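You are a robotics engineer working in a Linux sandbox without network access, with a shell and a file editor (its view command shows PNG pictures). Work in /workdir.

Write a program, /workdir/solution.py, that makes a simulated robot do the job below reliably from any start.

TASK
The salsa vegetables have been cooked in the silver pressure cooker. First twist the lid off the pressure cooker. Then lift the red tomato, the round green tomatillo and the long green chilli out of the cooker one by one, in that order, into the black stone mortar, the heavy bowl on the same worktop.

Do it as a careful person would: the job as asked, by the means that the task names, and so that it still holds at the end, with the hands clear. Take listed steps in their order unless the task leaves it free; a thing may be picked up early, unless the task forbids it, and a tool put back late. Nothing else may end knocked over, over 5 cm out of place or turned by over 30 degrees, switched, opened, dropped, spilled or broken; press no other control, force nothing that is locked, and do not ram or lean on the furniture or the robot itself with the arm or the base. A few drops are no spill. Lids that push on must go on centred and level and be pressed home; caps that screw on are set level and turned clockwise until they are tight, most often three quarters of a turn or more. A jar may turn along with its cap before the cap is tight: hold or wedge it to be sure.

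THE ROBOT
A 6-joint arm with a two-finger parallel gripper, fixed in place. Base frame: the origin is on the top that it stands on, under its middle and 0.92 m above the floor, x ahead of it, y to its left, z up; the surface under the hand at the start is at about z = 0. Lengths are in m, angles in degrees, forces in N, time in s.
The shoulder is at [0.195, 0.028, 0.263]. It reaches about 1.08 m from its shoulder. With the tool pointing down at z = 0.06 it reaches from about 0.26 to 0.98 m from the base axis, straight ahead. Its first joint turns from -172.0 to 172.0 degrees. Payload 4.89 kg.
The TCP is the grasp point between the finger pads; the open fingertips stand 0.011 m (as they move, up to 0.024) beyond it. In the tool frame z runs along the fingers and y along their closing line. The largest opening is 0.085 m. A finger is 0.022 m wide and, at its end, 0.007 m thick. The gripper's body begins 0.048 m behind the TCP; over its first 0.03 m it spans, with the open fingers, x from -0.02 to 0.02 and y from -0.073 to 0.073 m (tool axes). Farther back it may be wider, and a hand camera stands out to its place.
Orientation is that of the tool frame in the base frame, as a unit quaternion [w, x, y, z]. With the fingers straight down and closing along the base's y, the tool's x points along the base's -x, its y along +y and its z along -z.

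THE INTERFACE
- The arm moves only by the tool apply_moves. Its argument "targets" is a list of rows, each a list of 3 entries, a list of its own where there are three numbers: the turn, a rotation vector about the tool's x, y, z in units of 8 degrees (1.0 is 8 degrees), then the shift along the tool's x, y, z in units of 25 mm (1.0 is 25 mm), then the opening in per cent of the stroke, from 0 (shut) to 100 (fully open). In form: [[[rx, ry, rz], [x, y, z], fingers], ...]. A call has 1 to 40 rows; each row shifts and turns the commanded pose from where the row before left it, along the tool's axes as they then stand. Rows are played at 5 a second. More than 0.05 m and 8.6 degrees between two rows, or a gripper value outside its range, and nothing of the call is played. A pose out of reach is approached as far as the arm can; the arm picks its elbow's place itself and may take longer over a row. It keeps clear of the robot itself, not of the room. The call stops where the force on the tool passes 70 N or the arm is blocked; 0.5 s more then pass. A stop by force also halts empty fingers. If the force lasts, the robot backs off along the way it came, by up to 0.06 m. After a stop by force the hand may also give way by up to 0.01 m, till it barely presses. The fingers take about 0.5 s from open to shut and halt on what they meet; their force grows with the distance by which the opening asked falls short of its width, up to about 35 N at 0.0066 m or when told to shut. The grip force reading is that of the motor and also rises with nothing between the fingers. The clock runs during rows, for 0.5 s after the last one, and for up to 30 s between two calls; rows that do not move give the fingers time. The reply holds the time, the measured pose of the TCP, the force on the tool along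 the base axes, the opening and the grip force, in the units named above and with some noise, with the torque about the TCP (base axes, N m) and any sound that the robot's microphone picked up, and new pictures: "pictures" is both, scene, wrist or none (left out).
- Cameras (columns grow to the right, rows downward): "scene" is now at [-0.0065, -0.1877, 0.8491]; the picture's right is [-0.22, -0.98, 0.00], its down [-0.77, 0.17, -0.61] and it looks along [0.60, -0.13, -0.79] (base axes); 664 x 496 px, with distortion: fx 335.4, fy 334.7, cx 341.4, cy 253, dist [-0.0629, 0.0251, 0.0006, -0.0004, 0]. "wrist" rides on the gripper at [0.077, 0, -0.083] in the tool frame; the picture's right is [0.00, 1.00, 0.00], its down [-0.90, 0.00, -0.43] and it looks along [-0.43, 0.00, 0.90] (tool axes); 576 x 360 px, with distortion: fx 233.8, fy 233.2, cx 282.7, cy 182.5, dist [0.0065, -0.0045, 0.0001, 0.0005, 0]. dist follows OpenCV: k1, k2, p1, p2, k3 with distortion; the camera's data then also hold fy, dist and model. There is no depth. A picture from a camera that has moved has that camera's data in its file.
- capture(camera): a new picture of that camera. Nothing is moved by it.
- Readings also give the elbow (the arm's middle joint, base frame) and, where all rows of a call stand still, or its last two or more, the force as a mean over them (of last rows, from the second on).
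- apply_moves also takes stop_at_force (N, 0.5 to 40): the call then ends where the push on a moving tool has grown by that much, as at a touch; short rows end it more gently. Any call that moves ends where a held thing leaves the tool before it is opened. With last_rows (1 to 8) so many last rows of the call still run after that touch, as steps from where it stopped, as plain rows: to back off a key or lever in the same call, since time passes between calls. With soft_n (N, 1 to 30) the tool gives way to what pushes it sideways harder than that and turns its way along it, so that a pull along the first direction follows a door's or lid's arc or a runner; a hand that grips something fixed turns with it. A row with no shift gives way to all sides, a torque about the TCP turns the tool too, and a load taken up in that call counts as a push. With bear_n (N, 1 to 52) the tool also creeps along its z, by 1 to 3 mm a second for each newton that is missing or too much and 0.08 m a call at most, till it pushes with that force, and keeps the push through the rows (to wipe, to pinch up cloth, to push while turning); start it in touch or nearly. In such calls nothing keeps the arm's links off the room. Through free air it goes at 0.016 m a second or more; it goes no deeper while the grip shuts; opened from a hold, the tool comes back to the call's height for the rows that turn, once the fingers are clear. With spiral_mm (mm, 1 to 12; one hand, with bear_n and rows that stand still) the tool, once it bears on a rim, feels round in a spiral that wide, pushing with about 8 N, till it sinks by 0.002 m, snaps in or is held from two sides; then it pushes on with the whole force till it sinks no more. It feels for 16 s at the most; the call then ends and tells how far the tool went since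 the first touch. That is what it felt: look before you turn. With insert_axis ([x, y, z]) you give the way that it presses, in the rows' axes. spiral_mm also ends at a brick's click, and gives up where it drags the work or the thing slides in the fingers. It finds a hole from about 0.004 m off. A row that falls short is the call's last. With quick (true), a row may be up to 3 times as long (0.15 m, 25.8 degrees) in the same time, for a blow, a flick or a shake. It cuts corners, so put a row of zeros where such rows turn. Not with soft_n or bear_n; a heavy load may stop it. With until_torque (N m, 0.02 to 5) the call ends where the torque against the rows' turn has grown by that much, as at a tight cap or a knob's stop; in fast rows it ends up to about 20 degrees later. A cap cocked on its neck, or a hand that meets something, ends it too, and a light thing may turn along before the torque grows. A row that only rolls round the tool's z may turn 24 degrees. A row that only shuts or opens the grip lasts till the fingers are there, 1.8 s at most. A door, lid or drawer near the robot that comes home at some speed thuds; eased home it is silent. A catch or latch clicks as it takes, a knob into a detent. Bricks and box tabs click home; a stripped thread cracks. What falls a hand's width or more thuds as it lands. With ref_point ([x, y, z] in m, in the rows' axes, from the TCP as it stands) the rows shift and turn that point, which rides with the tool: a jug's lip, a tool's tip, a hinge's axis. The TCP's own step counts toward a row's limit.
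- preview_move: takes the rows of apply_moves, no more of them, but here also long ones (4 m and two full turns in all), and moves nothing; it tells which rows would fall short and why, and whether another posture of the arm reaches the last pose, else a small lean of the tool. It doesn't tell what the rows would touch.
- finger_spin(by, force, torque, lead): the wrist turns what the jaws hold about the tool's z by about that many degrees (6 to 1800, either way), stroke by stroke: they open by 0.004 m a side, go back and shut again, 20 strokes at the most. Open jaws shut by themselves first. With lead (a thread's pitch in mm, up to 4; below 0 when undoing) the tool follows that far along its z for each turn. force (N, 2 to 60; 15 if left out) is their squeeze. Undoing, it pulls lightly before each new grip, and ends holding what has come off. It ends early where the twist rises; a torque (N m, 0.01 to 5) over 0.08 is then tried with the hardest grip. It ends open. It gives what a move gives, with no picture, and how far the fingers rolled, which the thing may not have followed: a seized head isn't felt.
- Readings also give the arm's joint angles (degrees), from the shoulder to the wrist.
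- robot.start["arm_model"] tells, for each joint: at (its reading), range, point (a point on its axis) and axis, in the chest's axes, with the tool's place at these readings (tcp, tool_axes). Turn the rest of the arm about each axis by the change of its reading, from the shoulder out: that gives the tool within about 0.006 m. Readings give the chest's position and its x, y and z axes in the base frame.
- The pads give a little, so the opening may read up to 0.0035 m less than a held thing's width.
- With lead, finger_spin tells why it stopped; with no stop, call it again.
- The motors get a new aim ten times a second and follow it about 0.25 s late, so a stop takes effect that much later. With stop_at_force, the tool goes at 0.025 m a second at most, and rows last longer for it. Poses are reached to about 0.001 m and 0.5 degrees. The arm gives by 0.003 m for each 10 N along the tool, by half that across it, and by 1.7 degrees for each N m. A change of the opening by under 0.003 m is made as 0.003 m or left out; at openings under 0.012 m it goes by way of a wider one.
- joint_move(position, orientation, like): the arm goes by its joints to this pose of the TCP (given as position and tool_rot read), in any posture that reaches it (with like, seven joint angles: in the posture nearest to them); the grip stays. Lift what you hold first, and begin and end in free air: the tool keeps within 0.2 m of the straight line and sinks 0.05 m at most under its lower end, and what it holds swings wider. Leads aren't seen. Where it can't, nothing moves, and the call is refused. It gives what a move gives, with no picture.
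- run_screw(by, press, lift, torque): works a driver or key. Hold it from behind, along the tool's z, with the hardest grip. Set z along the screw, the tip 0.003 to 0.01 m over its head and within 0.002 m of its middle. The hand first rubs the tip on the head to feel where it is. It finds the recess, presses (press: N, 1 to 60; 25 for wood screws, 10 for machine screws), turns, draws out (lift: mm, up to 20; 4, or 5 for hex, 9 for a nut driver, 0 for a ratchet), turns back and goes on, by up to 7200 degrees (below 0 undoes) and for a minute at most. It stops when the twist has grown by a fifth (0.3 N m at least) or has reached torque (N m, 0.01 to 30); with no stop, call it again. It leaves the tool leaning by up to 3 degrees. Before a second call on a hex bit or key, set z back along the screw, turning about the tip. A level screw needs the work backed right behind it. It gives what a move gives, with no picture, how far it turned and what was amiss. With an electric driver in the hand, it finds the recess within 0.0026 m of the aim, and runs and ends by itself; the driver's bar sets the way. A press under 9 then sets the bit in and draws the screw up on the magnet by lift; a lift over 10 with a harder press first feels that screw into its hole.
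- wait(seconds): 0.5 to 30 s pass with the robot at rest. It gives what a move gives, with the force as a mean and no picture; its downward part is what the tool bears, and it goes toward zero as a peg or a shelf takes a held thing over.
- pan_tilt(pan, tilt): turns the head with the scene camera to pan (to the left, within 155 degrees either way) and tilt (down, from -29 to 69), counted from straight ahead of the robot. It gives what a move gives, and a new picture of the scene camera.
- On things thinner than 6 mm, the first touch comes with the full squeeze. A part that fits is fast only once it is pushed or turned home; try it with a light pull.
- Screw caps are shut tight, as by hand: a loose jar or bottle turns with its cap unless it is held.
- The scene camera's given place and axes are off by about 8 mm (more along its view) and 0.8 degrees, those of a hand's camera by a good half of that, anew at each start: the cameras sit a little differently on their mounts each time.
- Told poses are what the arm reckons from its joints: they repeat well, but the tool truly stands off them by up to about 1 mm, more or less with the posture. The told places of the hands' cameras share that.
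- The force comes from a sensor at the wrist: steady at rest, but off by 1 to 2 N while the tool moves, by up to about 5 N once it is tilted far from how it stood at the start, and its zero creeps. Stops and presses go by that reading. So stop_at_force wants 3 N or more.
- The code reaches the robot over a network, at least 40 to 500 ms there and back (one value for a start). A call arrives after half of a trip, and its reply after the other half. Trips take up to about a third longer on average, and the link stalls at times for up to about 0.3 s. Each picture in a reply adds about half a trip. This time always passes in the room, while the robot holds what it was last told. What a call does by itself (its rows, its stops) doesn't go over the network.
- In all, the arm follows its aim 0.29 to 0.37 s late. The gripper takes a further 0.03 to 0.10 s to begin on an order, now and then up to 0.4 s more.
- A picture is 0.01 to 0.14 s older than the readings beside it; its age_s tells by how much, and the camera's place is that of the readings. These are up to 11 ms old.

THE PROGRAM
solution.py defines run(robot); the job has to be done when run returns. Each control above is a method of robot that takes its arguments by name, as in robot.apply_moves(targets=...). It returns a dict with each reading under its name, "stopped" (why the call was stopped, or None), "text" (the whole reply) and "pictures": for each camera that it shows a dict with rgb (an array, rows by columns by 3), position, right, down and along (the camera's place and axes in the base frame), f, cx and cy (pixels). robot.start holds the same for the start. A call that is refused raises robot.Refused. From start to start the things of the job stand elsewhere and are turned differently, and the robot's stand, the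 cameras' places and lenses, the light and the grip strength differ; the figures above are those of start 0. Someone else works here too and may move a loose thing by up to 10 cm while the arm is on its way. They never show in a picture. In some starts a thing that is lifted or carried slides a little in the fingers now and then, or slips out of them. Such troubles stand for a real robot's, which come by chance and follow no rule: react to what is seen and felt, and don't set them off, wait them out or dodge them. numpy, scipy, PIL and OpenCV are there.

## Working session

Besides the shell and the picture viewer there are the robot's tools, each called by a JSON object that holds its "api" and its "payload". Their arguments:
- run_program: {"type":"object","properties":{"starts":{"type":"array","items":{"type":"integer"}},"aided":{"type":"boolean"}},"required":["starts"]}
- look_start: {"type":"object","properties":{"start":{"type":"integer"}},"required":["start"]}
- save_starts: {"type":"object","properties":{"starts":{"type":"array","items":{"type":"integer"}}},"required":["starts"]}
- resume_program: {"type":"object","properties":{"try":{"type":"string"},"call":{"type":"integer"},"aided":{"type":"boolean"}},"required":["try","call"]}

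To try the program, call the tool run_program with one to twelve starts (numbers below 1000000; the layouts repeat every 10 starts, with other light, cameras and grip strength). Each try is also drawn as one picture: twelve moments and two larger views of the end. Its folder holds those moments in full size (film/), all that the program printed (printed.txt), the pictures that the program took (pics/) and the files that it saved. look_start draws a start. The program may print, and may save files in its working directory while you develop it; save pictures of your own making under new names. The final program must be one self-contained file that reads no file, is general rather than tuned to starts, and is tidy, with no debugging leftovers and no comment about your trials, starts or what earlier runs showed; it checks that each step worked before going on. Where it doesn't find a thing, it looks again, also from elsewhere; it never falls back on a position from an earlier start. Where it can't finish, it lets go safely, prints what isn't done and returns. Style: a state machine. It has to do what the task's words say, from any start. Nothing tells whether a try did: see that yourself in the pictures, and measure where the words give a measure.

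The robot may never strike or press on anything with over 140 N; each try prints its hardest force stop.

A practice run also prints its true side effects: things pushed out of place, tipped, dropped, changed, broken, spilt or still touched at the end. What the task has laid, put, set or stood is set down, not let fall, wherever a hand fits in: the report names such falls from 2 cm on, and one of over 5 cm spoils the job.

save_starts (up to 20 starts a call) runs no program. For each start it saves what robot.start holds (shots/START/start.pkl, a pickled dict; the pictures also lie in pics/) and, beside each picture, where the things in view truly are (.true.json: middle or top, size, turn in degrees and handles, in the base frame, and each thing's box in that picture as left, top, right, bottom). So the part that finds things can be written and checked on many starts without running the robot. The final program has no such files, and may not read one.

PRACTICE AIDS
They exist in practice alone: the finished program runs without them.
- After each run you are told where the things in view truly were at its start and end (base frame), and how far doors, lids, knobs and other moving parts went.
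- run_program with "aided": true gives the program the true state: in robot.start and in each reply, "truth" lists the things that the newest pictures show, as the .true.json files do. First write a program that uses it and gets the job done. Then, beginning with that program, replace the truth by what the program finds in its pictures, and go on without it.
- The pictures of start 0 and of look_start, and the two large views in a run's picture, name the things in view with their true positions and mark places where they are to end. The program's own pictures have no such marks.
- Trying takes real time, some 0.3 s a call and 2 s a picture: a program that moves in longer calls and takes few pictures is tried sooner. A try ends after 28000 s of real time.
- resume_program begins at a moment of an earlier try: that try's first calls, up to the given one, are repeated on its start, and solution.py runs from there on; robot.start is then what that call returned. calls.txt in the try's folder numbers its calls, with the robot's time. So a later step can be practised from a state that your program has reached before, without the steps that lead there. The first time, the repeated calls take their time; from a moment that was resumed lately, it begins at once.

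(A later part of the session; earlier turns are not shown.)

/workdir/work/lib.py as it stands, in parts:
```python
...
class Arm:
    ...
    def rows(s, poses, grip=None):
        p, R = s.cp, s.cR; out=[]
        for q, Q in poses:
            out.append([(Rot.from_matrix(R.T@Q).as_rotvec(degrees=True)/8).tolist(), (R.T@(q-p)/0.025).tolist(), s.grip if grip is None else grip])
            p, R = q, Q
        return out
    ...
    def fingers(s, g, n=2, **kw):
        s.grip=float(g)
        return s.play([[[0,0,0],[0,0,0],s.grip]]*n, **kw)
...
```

View /workdir/work/g.png

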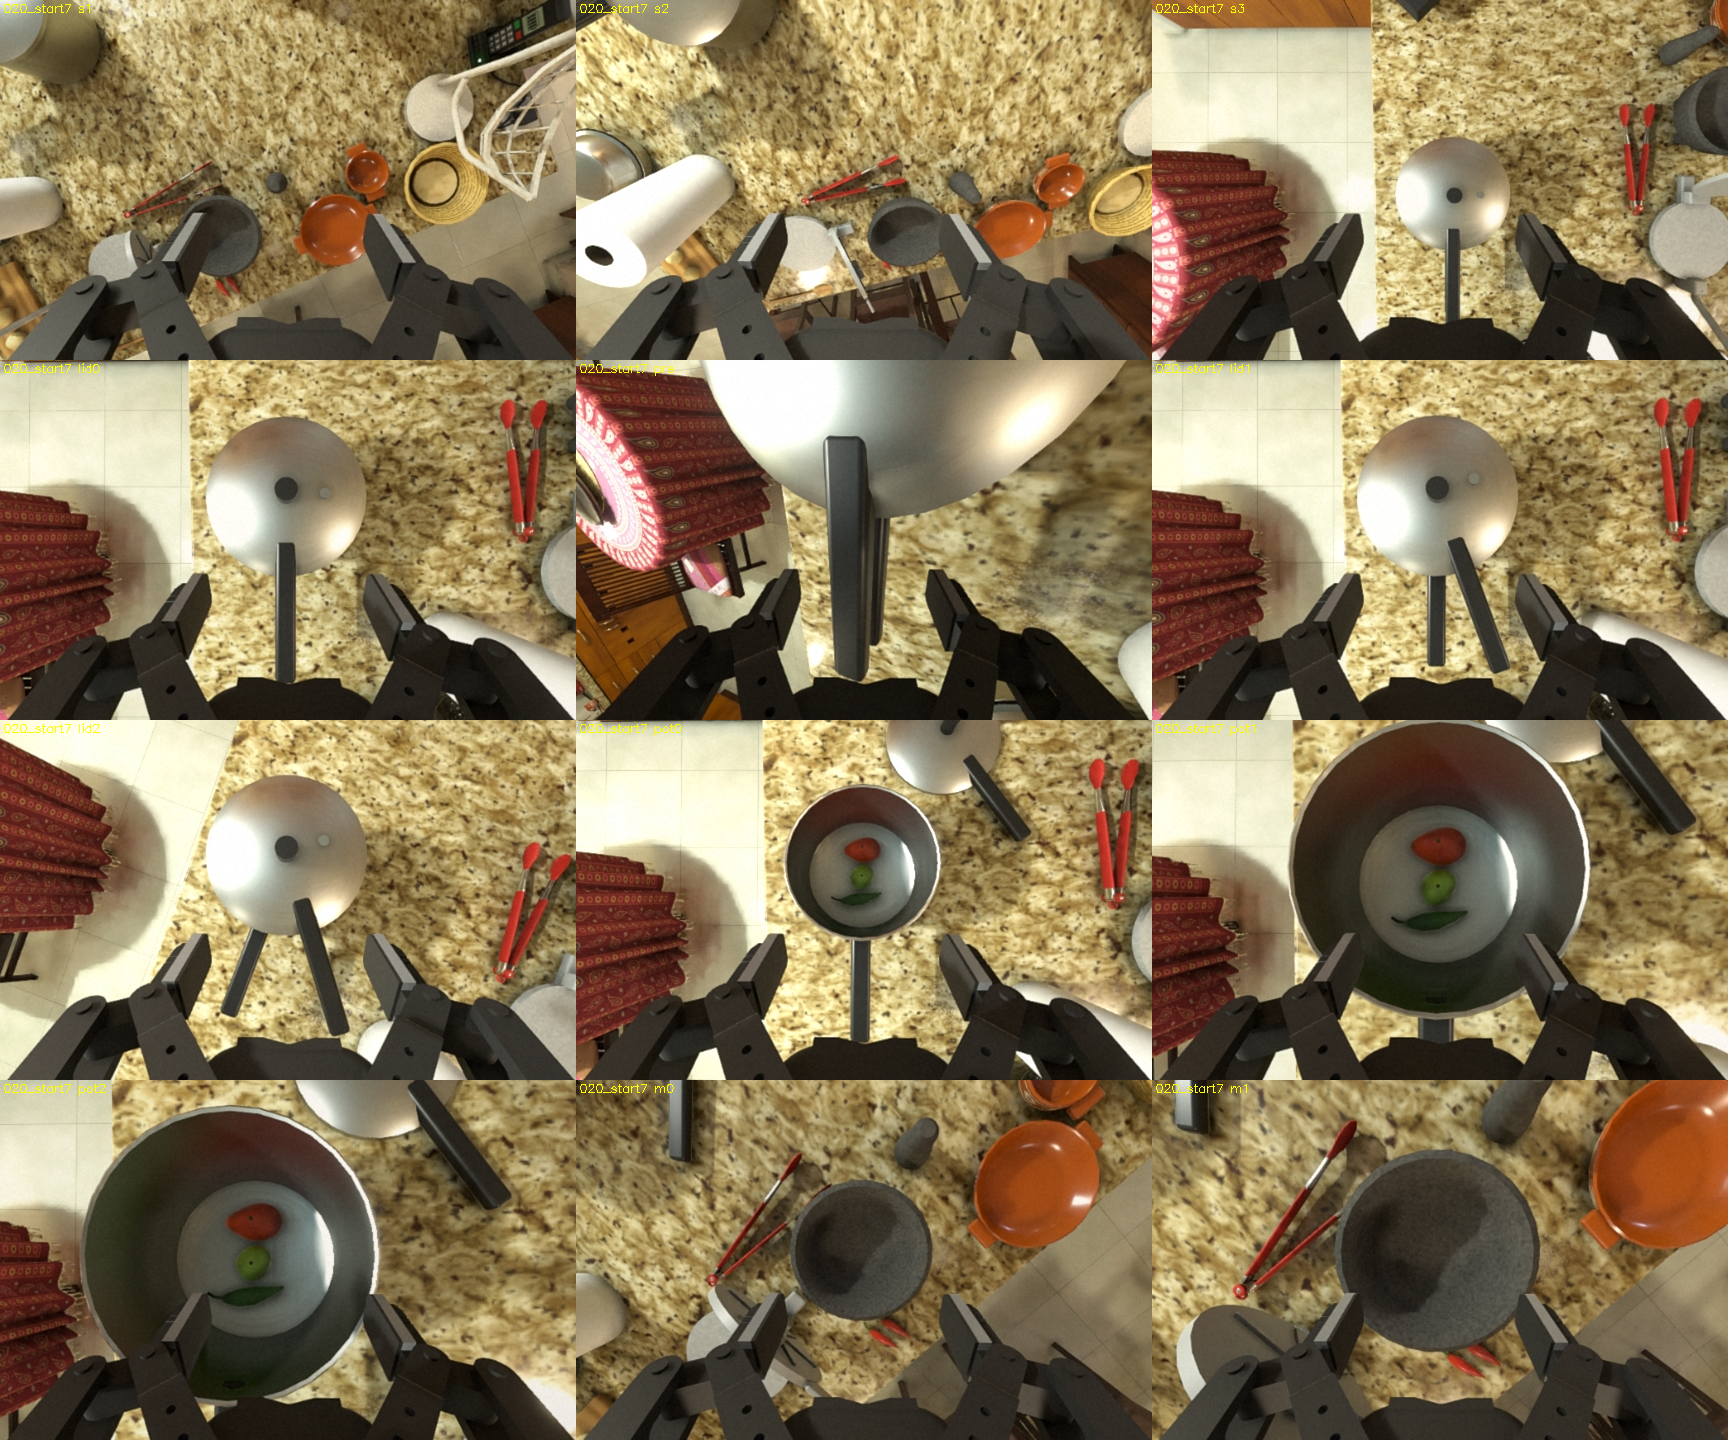

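```bash
cd /workdir; mkdir -p src; cat > src/00_head.py <<'E'
"""Twist the lid off the pressure cooker and move the three vegetables into the mortar.

The hand camera is calibrated on the worktop's grain and then measures everything. The lid
sits tighter on the pot than the pot on the worktop, so the fingers first work the lid's
handle against the pot's handle, then bear on the lid's middle and turn it the rest of the way.
Lengths are in metres, angles in degrees and forces in newtons, all in the robot's base frame.
"""
from dataclasses import dataclass

import cv2
import numpy as np
from scipy import ndimage
from scipy.optimize import least_squares
from scipy.spatial.transform import Rotation

UP = np.array([0.0, 0.0, 1.0])

# The cooker, with heights above the worktop.
POT_RADIUS, POT_INNER_RADIUS, POT_RIM, POT_FLOOR = 0.105, 0.096, 0.150, 0.006
LID_RADIUS, LID_EDGE, LID_DOME = 0.111, 0.158, 0.178
KNOB_RADIUS, KNOB_TOP = 0.014, 0.206
HANDLE_WIDTH, HANDLE_THICKNESS, HANDLE_END = 0.028, 0.018, 0.25
LID_HANDLE_Z, POT_HANDLE_Z = 0.168, 0.128
LID_UNDERSIDE = 0.151

# The mortar.
MORTAR_RADIUS, MORTAR_RIM = 0.100, 0.100

# The hand camera's place in the tool frame, and how far its view leans towards the fingers.
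CAMERA_AT, CAMERA_LEAN = np.array([0.077, 0.0, -0.083]), 25.5
STROKE = 0.085


class Setback(Exception):
    """A step did not go as planned; the hand withdraws and looks again."""


class CannotFinish(Exception):
    """There is no safe way to go on."""


# ---------------------------------------------------------------- geometry

def wrap(angle):
    return (angle + 180.0) % 360.0 - 180.0


def heading(angle):
    """Level unit vector(s) at this angle from the base's x."""
    a = np.radians(angle)
    return np.stack([np.cos(a), np.sin(a), np.zeros_like(a)], axis=-1)


def bearing(vector):
    return float(np.degrees(np.arctan2(vector[1], vector[0])))


def level(point, z=0.0):
    return np.array([point[0], point[1], z])


def apart(a, b):
    """Distance as seen from above."""
    return float(np.hypot(a[0] - b[0], a[1] - b[1]))


def turn(rotvec):
    return Rotation.from_rotvec(rotvec, degrees=True).as_matrix()


def hand_down(yaw, pitch=0.0, roll=0.0):
    """Fingers down with the camera behind them as seen along `yaw`.

    `pitch` leans the wrist forwards along `yaw` and `roll` leans it to the left.
    """
    upright = turn(yaw * UP) @ np.diag([-1.0, 1.0, -1.0])
    return upright @ turn([0.0, pitch, 0.0]) @ turn([roll, 0.0, 0.0])


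def lean_and_yaw(rot):
    """Split an orientation into a lean (rotation vector) and the yaw of an upright hand."""
    axis = np.cross(-UP, rot[:, 2])
    angle = np.degrees(np.arctan2(np.linalg.norm(axis), -rot[2, 2]))
    lean = axis / max(np.linalg.norm(axis), 1e-9) * angle
    return lean, bearing(-(turn(-lean) @ rot)[:, 0])


def fingertip_reach(opening):
    """How far the fingertips stand beyond the TCP: the linkage swings them on an arc."""
    return 0.024 - 0.057 * (0.9954 - np.sqrt(1.0 - (opening / 0.114 - 0.096) ** 2))


def hand_parts(opening):
    """The gripper as convex parts in the tool frame, each given by its eight corners."""
    def part(lower, upper):
        return np.array([[x, y, z] for x0, x1, y0, y1, z in (lower, upper)
                         for x in (x0, x1) for y in (y0, y1)])

    half, tip = opening / 2, fingertip_reach(opening)
    elbow_z = np.interp(opening, [0.0, STROKE], [-0.062, -0.090])
    finger = [
        part((-0.011, 0.011, half, half + 0.008, tip),
             (-0.011, 0.011, half, half + 0.008, tip - 0.007)),
        part((-0.011, 0.011, half, half + 0.0135, tip - 0.007),
             (-0.011, 0.011, half, half + 0.0135, tip - 0.038)),
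        part((-0.015, 0.015, half, half + 0.015, tip - 0.038),
             (-0.015, 0.015, half, half + 0.032, tip - 0.045)),
        part((-0.009, 0.009, half + 0.018, half + 0.032, tip - 0.045),
             (-0.009, 0.009, 0.055, 0.071, elbow_z)),
        part((-0.018, 0.018, half, half + 0.014, tip - 0.042),
             (-0.020, 0.020, 0.006, 0.020, -0.085)),
    ]
    palm = part((-0.015, 0.015, -0.020, 0.020, -0.048), (-0.020, 0.020, -0.044, 0.044, -0.090))
    return finger + [p * [1, -1, 1] for p in finger] + [palm]


E
cat > src/10_arm.py <<'E'
# ---------------------------------------------------------------- the arm

class Kinematics:
    """Joint angles for a pose, from the robot's own description of its arm."""

    def __init__(self, start):
        model = start["arm_model"]
        chest, axes = np.array(start["chest position"]), np.array(start["chest axes"]).T
        self.used = [i for i, axis in enumerate(model["axis"]) if np.linalg.norm(axis) > 0.5]
        self.home = np.array(model["at"])[self.used]
        self.range = np.array(model["range"])[self.used]
        self.points = np.array(model["point"])[self.used] @ axes.T + chest
        self.axes = np.array(model["axis"])[self.used] @ axes.T
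        self.tcp = axes @ model["tcp"] + chest
        self.tool = axes @ np.array(model["tool_axes"]).T

    def forward(self, joints):
        rot, shift, lines = np.eye(3), np.zeros(3), []
        steps = turn(self.axes * (joints - self.home)[:, None])
        for point, axis, step in zip(self.points, self.axes, steps):
            lines.append((rot @ point + shift, rot @ axis))
            rot, shift = rot @ step, shift + rot @ (point - step @ point)
        tcp = rot @ self.tcp + shift
        points, axes = np.array(lines).transpose(1, 0, 2)
        return tcp, rot @ self.tool, np.hstack([np.cross(axes, tcp - points), axes]).T

    def solve(self, position, rot):
        """Joint angles in the arm's starting posture, or None if a joint would near its end."""
        joints = self.home.copy()
        joints[0] += wrap(bearing(position - self.points[0]) - bearing(self.tcp - self.points[0]))
        joints[-1] += wrap(joints[0] - self.home[0]
                           - lean_and_yaw(rot)[1] + lean_and_yaw(self.tool)[1])
        for _ in range(40):
            tcp, tool, jacobian = self.forward(joints)
            error = np.r_[position - tcp, Rotation.from_matrix(rot @ tool.T).as_rotvec()]
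            if np.abs(error).max() < 3e-4:
                joints[-1] = wrap(joints[-1])
                margin = np.array([5, 5, 12, 5, 5, 3])
                inside = (joints > self.range[:, 0] + margin) & (joints < self.range[:, 1] - margin)
                return joints if inside.all() else None
            step = np.linalg.solve(jacobian.T @ jacobian + 1e-5 * np.eye(6), jacobian.T @ error)
            joints += np.degrees(step) / max(1.0, np.abs(step).max() / 0.3)
        return None


class Arm:
    """Absolute moves on top of the robot's relative rows."""

    def __init__(self, robot):
        self.robot = robot
        self.kinematics = Kinematics(robot.start)
        self.reading = robot.start
        self.aim = self.position, self.rot
        self.grip = 100.0
        self.lost_hold = False

    @property
    def position(self):
        return np.array(self.reading["position"], float)

    @property
    def rot(self):
        w, x, y, z = self.reading["tool_rot"]
        return Rotation.from_quat([x, y, z, w]).as_matrix()

    @property
    def force(self):
        return np.array(self.reading["ft_force"], float)

    @property
    def width(self):
        return float(self.reading["width"])

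    def reaches(self, position, rot):
        return self.kinematics.solve(position, rot) is not None

    def follow(self, poses, pressing=False, **options):
        """Play poses as rows. Returns why the robot stopped early, or None.

        The rows count from the commanded pose, which is kept in `aim`. It is taken from the
        readings again wherever the two part, unless the hand is knowingly pressing on something.
        """
        for first in range(0, len(poses), 40):
            rows, (position, rot) = [], self.aim
            for goal, goal_rot in poses[first:first + 40]:
                spin = Rotation.from_matrix(rot.T @ goal_rot).as_rotvec(degrees=True)
                rows.append([(spin / 8.0).tolist(), (rot.T @ (goal - position) / 0.025).tolist(),
                             self.grip])
                position, rot = goal, goal_rot
            self.reading = self.robot.apply_moves(targets=rows, **options)
            stopped = self.reading["stopped"]
            askew = np.degrees(Rotation.from_matrix(rot.T @ self.rot).magnitude())
            astray = np.linalg.norm(position - self.position) > 0.002 or askew > 1.0
            if stopped or (astray and not pressing):
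                position, rot = self.position, self.rot
            self.aim = position, rot
            if stopped:
                self.lost_hold |= "left the tool" in stopped
                return stopped
        return None

    def line(self, goal, goal_rot=None, step=0.03, spin=7.5):
        """Poses along a straight line, turning the way round that the last joint allows."""
        position, rot = self.aim
        goal = np.array(goal, float)
        goal_rot = rot if goal_rot is None else goal_rot
        (lean, yaw), (goal_lean, goal_yaw) = lean_and_yaw(rot), lean_and_yaw(goal_rot)
        swing = wrap(goal_yaw - yaw)
        joints = self.kinematics.solve(goal, goal_rot) if abs(swing) > 3.0 else None
        if joints is not None:
            change = joints - np.array(self.reading["joint angles"])[self.kinematics.used]
            swing += 360.0 * round((change[0] - change[-1] - swing) / 360.0)
        count = int(np.ceil(max(np.linalg.norm(goal - position) / step, 1.0,
                                (abs(swing) + np.linalg.norm(goal_lean - lean)) / spin)))
        return [(position + (goal - position) * k,
                 turn(lean + (goal_lean - lean) * k) @ hand_down(yaw + swing * k))
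                for k in np.arange(1, count + 1) / count]

    def move(self, goal, goal_rot=None, step=0.03, spin=7.5):
        """Go through free air and check the arrival."""
        goal_rot = self.aim[1] if goal_rot is None else goal_rot
        for _ in range(3):
            stopped = self.follow(self.line(goal, goal_rot, step, spin))
            if stopped and "left the tool" not in stopped:
                raise Setback("the hand was stopped on its way")
            if not stopped and np.linalg.norm(self.aim[0] - goal) < 1e-6:
                return
        if np.linalg.norm(self.position - goal) > 0.005:
            raise Setback("the hand did not get where it was sent")

    def feel(self, goal, force, step=0.003):
        """Go slowly towards `goal`; True if something was touched on the way."""
        return self.follow(self.line(goal, step=step), stop_at_force=force) is not None

    def rise(self, z, step=0.03):
        if self.aim[0][2] < z - 0.002:
            self.move(level(self.aim[0], z), step=step)

    def set_fingers(self, opening, rows=2, pressing=False):
        self.grip = float(np.clip(100.0 * opening / STROKE, 0.0, 100.0))
        self.follow([self.aim] * rows, pressing=pressing)

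    def rest(self):
        """The force on the tool, as a mean while it stands still."""
        self.reading = self.robot.wait(seconds=0.5)
        return self.force


E
cat > src/20_eye.py <<'E'
# ---------------------------------------------------------------- the hand camera

class Picture:
    """One picture of the hand camera, seen through the calibrated mount."""

    def __init__(self, data, reading, mount):
        self.rgb = np.ascontiguousarray(data["rgb"])
        self.told_at = np.array(data["position"], float)
        self.told_axes = np.array([data["right"], data["down"], data["along"]], float).T
        self.matrix = np.array([[data["f"], 0.0, data["cx"]],
                                [0.0, data.get("fy", data["f"]), data["cy"]], [0.0, 0.0, 1.0]])
        self.dist = np.array(data.get("dist", np.zeros(5)), float)
        w, x, y, z = reading["tool_rot"]
        self.tool = np.array(reading["position"]), Rotation.from_quat([x, y, z, w]).as_matrix()
        self.opening = min(float(reading["width"]), STROKE)
        self.colour = np.log(cv2.GaussianBlur(self.rgb.astype(np.float32), (0, 0), 0.7) + 6.0)
        self.grey = self.colour.mean(axis=2)
        fine = cv2.GaussianBlur(self.grey, (0, 0), 0.8) - cv2.GaussianBlur(self.grey, (0, 0), 2.5)
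        self.grain = cv2.GaussianBlur(np.abs(fine), (0, 0), 2.0)
        self.set_mount(mount)

    def camera(self, mount):
        return (self.told_at + self.told_axes @ mount[:3],
                self.told_axes @ Rotation.from_rotvec(mount[3:6]).as_matrix())

    def set_mount(self, mount):
        self.at, self.axes = self.camera(mount)
        hand = np.zeros(self.grey.shape, np.uint8)
        for part in hand_parts(self.opening):
            pixels = self.project(self.tool[0] + part @ self.tool[1].T)
            cv2.fillConvexPoly(hand, cv2.convexHull(pixels.astype(np.int32)), 1)
        self.clear = 1.0 - cv2.dilate(hand, np.ones((7, 7), np.uint8)).astype(np.float32)

    def project(self, points):
        local = (points - self.at) @ self.axes
        depth = np.maximum(local[..., 2], 1e-3)
        x, y = np.clip(local[..., 0] / depth, -2, 2), np.clip(local[..., 1] / depth, -2, 2)
        k1, k2, p1, p2, k3 = self.dist
        r2 = x * x + y * y
        scale = 1.0 + r2 * (k1 + r2 * (k2 + r2 * k3))
        bent = np.stack([x * scale + 2 * p1 * x * y + p2 * (r2 + 2 * x * x),
                         y * scale + 2 * p2 * x * y + p1 * (r2 + 2 * y * y)], axis=-1)
        return bent * self.matrix.diagonal()[:2] + self.matrix[:2, 2]

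    def rays(self, pixels):
        """Directions in the camera's own axes."""
        flat = cv2.undistortPoints(np.asarray(pixels, float).reshape(-1, 1, 2),
                                   self.matrix, self.dist).reshape(-1, 2)
        return np.c_[flat, np.ones(len(flat))]

    def sample(self, image, points):
        """The image's values at a 2-D array of points in space; NaN where they are not seen."""
        pixels = self.project(points).astype(np.float32)
        values = cv2.remap(image, pixels, None, cv2.INTER_LINEAR)
        values[cv2.remap(self.clear, pixels, None, cv2.INTER_LINEAR) < 0.99] = np.nan
        return values


def hit_level(origin, directions, z):
    return origin + directions * ((z - origin[2]) / directions[..., 2])[..., None]


def calibrate(pictures):
    """The camera's true mount and the worktop's height, from grain seen in several pictures.

    Returns (shift, rotation vector, height) as one vector, or None with too few matches.
    """
    sift = cv2.SIFT_create(2000, contrastThreshold=0.015, enable_precise_upscale=True)
    features = []
    for picture in pictures:
        keys, descriptors = sift.detectAndCompute(cv2.cvtColor(picture.rgb, cv2.COLOR_RGB2GRAY),
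                                                  picture.clear.astype(np.uint8))
        if len(keys) > 50:
            features.append((picture, picture.rays([k.pt for k in keys]), descriptors))

    def misfit(mount, first, rays, second, other_rays):
        (at, axes), (other_at, other_axes) = first.camera(mount), second.camera(mount)
        local = (hit_level(at, rays @ axes.T, mount[6]) - other_at) @ other_axes
        return (local[:, :2] / local[:, 2:] - other_rays[:, :2]) * second.matrix[0, 0]

    pairs = []
    for i, (first, rays, descriptors) in enumerate(features):
        for second, other_rays, other_descriptors in features[:i]:
            found = cv2.BFMatcher().knnMatch(descriptors, other_descriptors, k=2)
            match = np.array([(a.queryIdx, a.trainIdx) for a, b in found
                              if a.distance < 0.8 * b.distance], int).reshape(-1, 2)
            a, b = rays[match[:, 0]], other_rays[match[:, 1]]
            near = np.linalg.norm(misfit(np.zeros(7), first, a, second, b), axis=1) < 30.0
            if near.sum() >= 30:
                _, flat = cv2.findHomography(a[near, :2], b[near, :2], cv2.RANSAC, 0.004)
                flat = flat.ravel() > 0
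                if flat.sum() >= 30:
                    pairs.append((first, a[near][flat], second, b[near][flat]))
    if len(pairs) < 3:
        return None
    expected = np.array([0.02] * 3 + [0.03] * 3 + [0.003])
    fit = least_squares(
        lambda m: np.concatenate([misfit(m, *pair).ravel() for pair in pairs] + [m / expected]),
        np.zeros(7), loss="soft_l1", f_scale=0.5, x_scale=0.01)
    return fit.x if np.median(np.abs(fit.fun)) < 0.6 else None


class Grid:
    """A square of level sample points; axis 0 runs along x and axis 1 along y."""

    def __init__(self, centre, half, step):
        self.step = step
        ticks = np.arange(-round(half / step), round(half / step) + 1) * step
        self.flat = np.stack(np.meshgrid(centre[0] + ticks, centre[1] + ticks, [0.0],
                                         indexing="ij"), axis=-1)[:, :, 0]

    def at(self, z):
        return self.flat + z * UP

    def distance(self, point):
        return np.linalg.norm(self.flat[..., :2] - point[:2], axis=-1)

    def ring_mean(self, values, inner, outer, least=0.5):
        """The mean over a ring round each point; NaN where too little of the ring is seen."""
        size = int(outer / self.step) + 1
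        radius = np.hypot(*np.mgrid[-size:size + 1, -size:size + 1]) * self.step
        ring = ((radius >= inner) & (radius <= outer)).astype(np.float32)
        seen = np.isfinite(values)
        total, share = (cv2.filter2D(a.astype(np.float32), -1, ring / ring.sum(),
                                     borderType=cv2.BORDER_CONSTANT)
                        for a in (np.where(seen, values, 0.0), seen))
        return np.where(share > least, total / np.maximum(share, 1e-6), np.nan)

    def peaks(self, score, least, count=4):
        score = np.nan_to_num(score, nan=-1e9)
        tops = (score == ndimage.maximum_filter(score, int(0.06 / self.step))) & (score > least)
        return self.flat[tops][np.argsort(-score[tops])][:count]


def mean_seen(values, axis=None, least=1):
    """The mean without the NaNs; NaN where fewer than `least` values are left."""
    count = np.isfinite(values).sum(axis=axis)
    return np.where(count >= least, np.nansum(values, axis=axis) / np.maximum(count, 1), np.nan)


def fit_circle(picture, guess, radius, z, slack=0.02):
    """Fit a level circle of known radius to the edges near `guess`.

    Returns its centre and the share of its outline that has an edge.
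    """
    spokes = heading(np.arange(0.0, 360.0, 3.0))
    pitch = 0.0005
    offsets = np.arange(-slack - 0.008, slack + 0.008, pitch)
    pixel = (picture.at[2] - z) / picture.matrix[0, 0] / pitch
    centre, share = level(guess), 0.0
    for reach in (slack, 0.003):
        points = centre + z * UP + spokes[:, None] * (radius + offsets)[None, :, None]
        slope = ndimage.gaussian_filter1d(picture.sample(picture.colour, points),
                                          0.7 * pixel, axis=1, order=1) * pixel
        edge = np.nan_to_num(np.linalg.norm(slope, axis=2))
        vote = edge / (edge + 0.15)
        shifts = Grid(np.zeros(2), reach, 0.001 if reach > 0.005 else pitch).flat.reshape(-1, 3)
        shifts = shifts[np.linalg.norm(shifts, axis=1) <= reach]
        column = np.round((shifts @ spokes.T - offsets[0]) / pitch).astype(int)
        votes = vote[np.arange(len(spokes)), column]
        best = np.argmax(votes.sum(axis=1))
        centre, share = centre + shifts[best], float(np.mean(votes[best] > 0.3))
    return centre, share


E
cat > work/h.py <<'E'
import sys, glob, pickle, time, json, numpy as np, cv2
def load():
    src=''.join(open(f).read() for f in sorted(glob.glob('/workdir/src/*.py')))
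    import types; m=types.ModuleType('sol'); sys.modules['sol']=m; exec(compile(src,'sol','exec'),m.__dict__); return m
S=load()
np.set_printoptions(precision=4,suppress=True,linewidth=170)
def getlog(d):
    log=[l for l in pickle.load(open(d+'/log.pkl','rb')) if 'wrist' in l['pictures']]
    for l in log: l['pic']=S.Picture(l['pictures']['wrist'],l,np.zeros(7))
    mount=S.calibrate([l['pic'] for l in log[:3]])
    for l in log: l['pic'].set_mount(mount)
    return log,mount
def truth(l,name):
    for t in l['truth'] or []:
        if t['name']==name: return t
def axis(t,off):
    h=t['yaw']-90; return S.level(t['centre'])-off*S.heading(h),h
E
cat > work/t1.py <<'E'
from h import *
ims=[]
for d in sorted(glob.glob('runs/020*')):
    t=time.time(); log,m=getlog(d); t=time.time()-t
    full=S.calibrate([l['pic'] for l in log])
    print(d,round(t,1),m[:3]*1e3,np.degrees(m[3:6]),m[6]*1e3,'| diff',(full-m)[[0,1,2,6]]*1e3)
    for l in log:
        p=l['pic']; tag=l['tag']
        if tag in('lid0','lid2','s3'):
            c,h=axis(truth(l,'pressure cooker lid'),0.0695)
            print('  ',tag,[(z,np.round((S.fit_circle(p,c+[.005,-.008,0],0.111,z)[0]-c)[:2]*1e3,1).tolist(),round(S.fit_circle(p,c,0.111,z)[1],2)) for z in(0.152,0.156,0.160)])
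        if tag in('pot0','pot1'):
            c,h=axis(truth(l,'pressure cooker'),0.075)
            print('  ',tag,[(r,np.round((S.fit_circle(p,c+[.005,-.008,0],r,0.15)[0]-c)[:2]*1e3,1).tolist(),round(S.fit_circle(p,c,r,0.15)[1],2)) for r in(0.1,0.103,0.105)])
        if tag in('m0','m1'):
            c=S.level(truth(l,'lava stone mortar')['centre'])
            print('  ',tag,[(z,np.round((S.fit_circle(p,c+[.005,-.008,0],0.1,z)[0]-c)[:2]*1e3,1).tolist(),round(S.fit_circle(p,c,0.1,z)[1],2)) for z in(0.085,0.092,0.1)])
    p=log[2]['pic']; im=p.rgb.copy(); im[p.clear==0]=im[p.clear==0]//2+np.array([0,0,100],np.uint8); ims.append(im)
cv2.imwrite('work/g.png',np.vstack([np.hstack(ims[:3]),np.hstack(ims[3:])])[:,:,::-1])
K=S.Kinematics(pickle.load(open('shots/9/start.pkl','rb')))
for l in log[::2]: print(K.solve(*l['pic'].tool),l['joint angles'])
E
PYTHONPATH=work python3 work/t1.py 2>&1 | tail -48
```

```text
Traceback (most recent call last):
  File "/workdir/work/t1.py", line 1, in <module>
    from h import *
  File "/workdir/work/h.py", line 1, in <module>
    import sys, glob, pickle, time, json, numpy as np, cv2
ModuleNotFoundError: No module named 'cv2'
```

View /workdir/work/g.png

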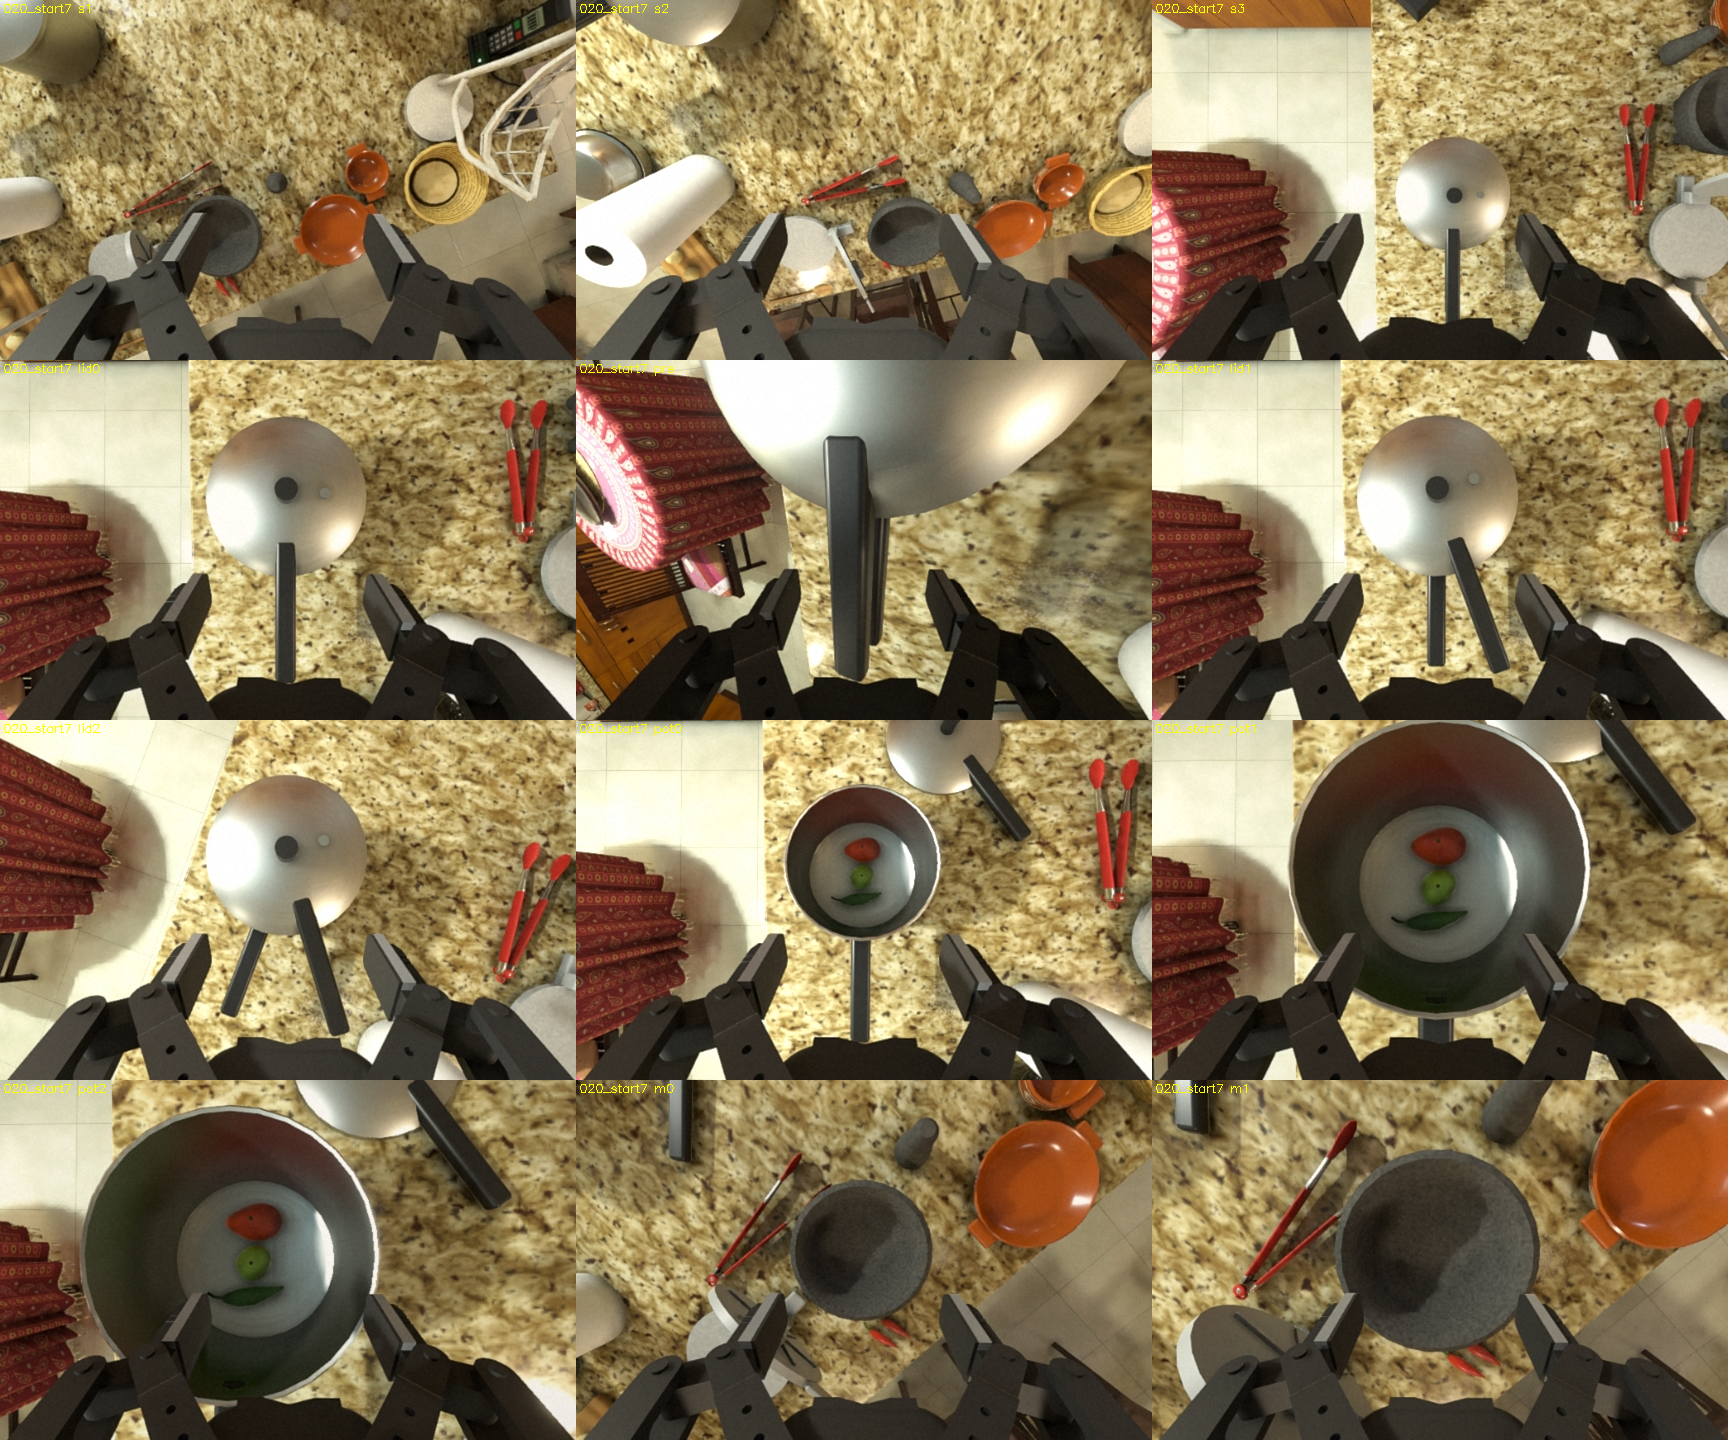

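```bash
cd /workdir; ls src; python3 work/t1.py 2>&1 | cut -c1-170 | tail -48
```

```text
00_head.py
10_arm.py
20_eye.py
runs/020_start2 0.5 [-3.2881  0.9439  3.1398] [-0.1467  0.0194  0.5132] 4.31048929109705 | diff [ 2.506  -0.5034  4.1563 -4.2737]
   s3 [(0.152, [1.5, -3.0], 0.68), (0.156, [1.0, -2.5], 0.75), (0.16, [0.5, -2.0], 0.78)]
   lid0 [(0.152, [-3.0, -0.5], 0.63), (0.156, [0.5, -0.5], 0.8), (0.16, [0.5, -1.5], 0.86)]
runs/020_start3 0.6 [ 7.9897 -1.0396  3.7317] [-0.0008 -0.2876  0.3294] -0.3763839893048191 | diff [-1.2685 -0.3963 -1.2922  1.0586]
   s3 [(0.152, [2.0, 2.0], 0.82), (0.156, [2.0, 2.0], 0.82), (0.16, [1.5, 1.5], 0.82)]
   lid0 [(0.152, [1.5, 3.0], 0.75), (0.156, [2.0, 2.0], 0.87), (0.16, [2.5, 1.0], 0.83)]
   lid2 [(0.152, [1.0, 4.0], 0.61), (0.156, [1.0, 2.0], 0.85), (0.16, [2.0, 1.5], 0.86)]
   pot0 [(0.1, [1.5, 1.0], 1.0), (0.103, [4.0, 2.0], 0.95), (0.105, [8.5, 0.0], 0.76)]
   pot1 [(0.1, [2.0, 1.0], 0.78), (0.103, [4.5, 1.5], 0.71), (0.105, [7.5, -2.5], 0.51)]
   m0 [(0.085, [6.0, 5.5], 0.9), (0.092, [2.0, 2.0], 0.96), (0.1, [-2.5, 1.5], 0.79)]
   m1 [(0.085, [6.5, 5.5], 0.69), (0.092, [2.0, 2.5], 0.91), (0.1, [3.5, -0.5], 0.61)]
runs/020_start6 0.4 [-0.5786  4.2264  5.0771] [-0.3442  0.1065 -0.117 ] 3.266300935444526 | diff [ 0.9212 -1.2246  2.3206 -2.1934]
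   s3 [(0.152, [-0.5, 1.0], 0.84), (0.156, [0.0, 0.0], 0.89), (0.16, [0.0, -1.0], 0.93)]
   lid0 [(0.152, [-1.5, 4.5], 0.47), (0.156, [0.0, 1.0], 0.72), (0.16, [0.5, -0.5], 0.89)]
   lid2 [(0.152, [-1.0, 5.0], 0.47), (0.156, [0.0, 2.0], 0.66), (0.16, [0.5, 0.5], 0.93)]
   pot0 [(0.1, [1.0, 0.0], 1.0), (0.103, [4.0, 1.0], 0.97), (0.105, [4.0, 0.0], 0.94)]
   pot1 [(0.1, [4.5, 0.5], 0.34), (0.103, [1.5, 0.0], 0.69), (0.105, [4.0, 0.5], 0.64)]
   m0 [(0.085, [5.5, 4.5], 0.79), (0.092, [0.5, 0.5], 0.89), (0.1, [0.0, 0.0], 0.96)]
   m1 [(0.085, [4.5, 1.5], 0.71), (0.092, [5.0, 4.0], 0.68), (0.1, [1.0, 1.0], 0.72)]
runs/020_start7 0.5 [ -2.6403   6.378  -15.9143] [ 0.1242 -0.5798  0.0137] 3.8148151114993927 | diff [ 1.4894 -0.7846  3.4207 -3.2824]
   s3 [(0.152, [0.0, -1.0], 0.72), (0.156, [0.0, -1.5], 0.82), (0.16, [-0.5, -1.5], 0.85)]
   lid0 [(0.152, [-2.5, 3.5], 0.46), (0.156, [-1.0, 0.5], 0.72), (0.16, [-0.5, -1.0], 0.85)]
   lid2 [(0.152, [3.0, 1.5], 0.41), (0.156, [0.5, 1.0], 0.47), (0.16, [0.0, -1.5], 0.88)]
   pot0 [(0.1, [0.5, -1.5], 1.0), (0.103, [3.0, -1.0], 0.97), (0.105, [2.5, -1.5], 0.95)]
   pot1 [(0.1, [-2.5, 0.5], 0.44), (0.103, [1.0, -2.0], 0.72), (0.105, [3.5, -3.5], 0.69)]
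   m0 [(0.085, [6.0, 2.0], 0.89), (0.092, [1.5, -1.5], 0.96), (0.1, [0.5, -2.0], 0.97)]
   m1 [(0.085, [4.5, -1.5], 0.72), (0.092, [5.5, 1.5], 0.66), (0.1, [1.0, -2.0], 0.83)]
runs/020_start8 0.4 [-2.7089  0.9659 -7.1811] [0.4316 0.0684 0.2709] 5.078669697790087 | diff [ 2.678  -0.1801  4.2725 -4.3126]
   s3 [(0.152, [0.5, -2.5], 0.68), (0.156, [0.0, -1.5], 0.82), (0.16, [-0.5, -1.0], 0.84)]
   lid0 [(0.152, [-4.5, 0.0], 0.61), (0.156, [-1.0, 0.0], 0.83), (0.16, [-0.5, -0.5], 0.9)]
runs/020_start9 0.4 [ 0.826  -2.2813  4.6708] [ 0.1993 -0.2539  0.6133] 2.2226002999494905 | diff [ 1.2571 -0.5723  2.3647 -2.5452]
   s3 [(0.152, [0.0, -1.0], 0.81), (0.156, [0.0, -1.0], 0.82), (0.16, [0.0, -2.0], 0.84)]
   lid0 [(0.152, [-4.0, 0.5], 0.57), (0.156, [-0.5, -0.5], 0.82), (0.16, [0.0, -1.0], 0.9)]
   lid2 [(0.152, [0.5, 2.0], 0.48), (0.156, [0.0, -1.0], 0.82), (0.16, [0.5, -1.5], 0.91)]
   pot0 [(0.1, [0.5, -1.5], 1.0), (0.103, [3.5, -0.5], 0.97), (0.105, [0.0, 1.5], 0.94)]
   pot1 [(0.1, [3.0, -1.0], 0.42), (0.103, [1.0, 0.5], 0.67), (0.105, [-2.5, 0.0], 0.67)]
   m0 [(0.085, [6.0, 2.5], 0.82), (0.092, [1.5, -1.5], 0.98), (0.1, [0.5, -1.5], 0.93)]
   m1 [(0.085, [7.5, -0.5], 0.7), (0.092, [0.5, -3.5], 0.64), (0.1, [1.0, -3.0], 0.65)]
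[10.154  27.596  41.697  49.5526 93.4157 -9.0251] [10.1, 27.5, 0.0, 41.8, 49.6, 93.4, -9.1]
[-59.2797  35.6409  32.8521  44.0261  95.8089 -13.0939] [-59.3, 35.7, 0.0, 32.8, 44.0, 95.8, -13.1]
[-47.5572  41.5918  72.0954 114.9859 111.9941  -3.4115] [-47.6, 41.7, 0.0, 72.0, 114.9, 112.0, -3.4]
[-50.6552  45.409   35.9243  58.2772 100.467  -22.5857] [-50.7, 45.4, 0.0, 35.9, 58.3, 100.5, -22.6]
[-55.9855  43.1437  65.0549  83.1012  94.4931  -9.9061] [-56.0, 43.2, 0.0, 64.9, 83.0, 94.5, -9.9]
[-2.2066 46.7403 40.9188 72.481  90.2281 -2.0672] [-2.2, 46.8, 0.0, 40.8, 72.4, 90.2, -2.1]
```

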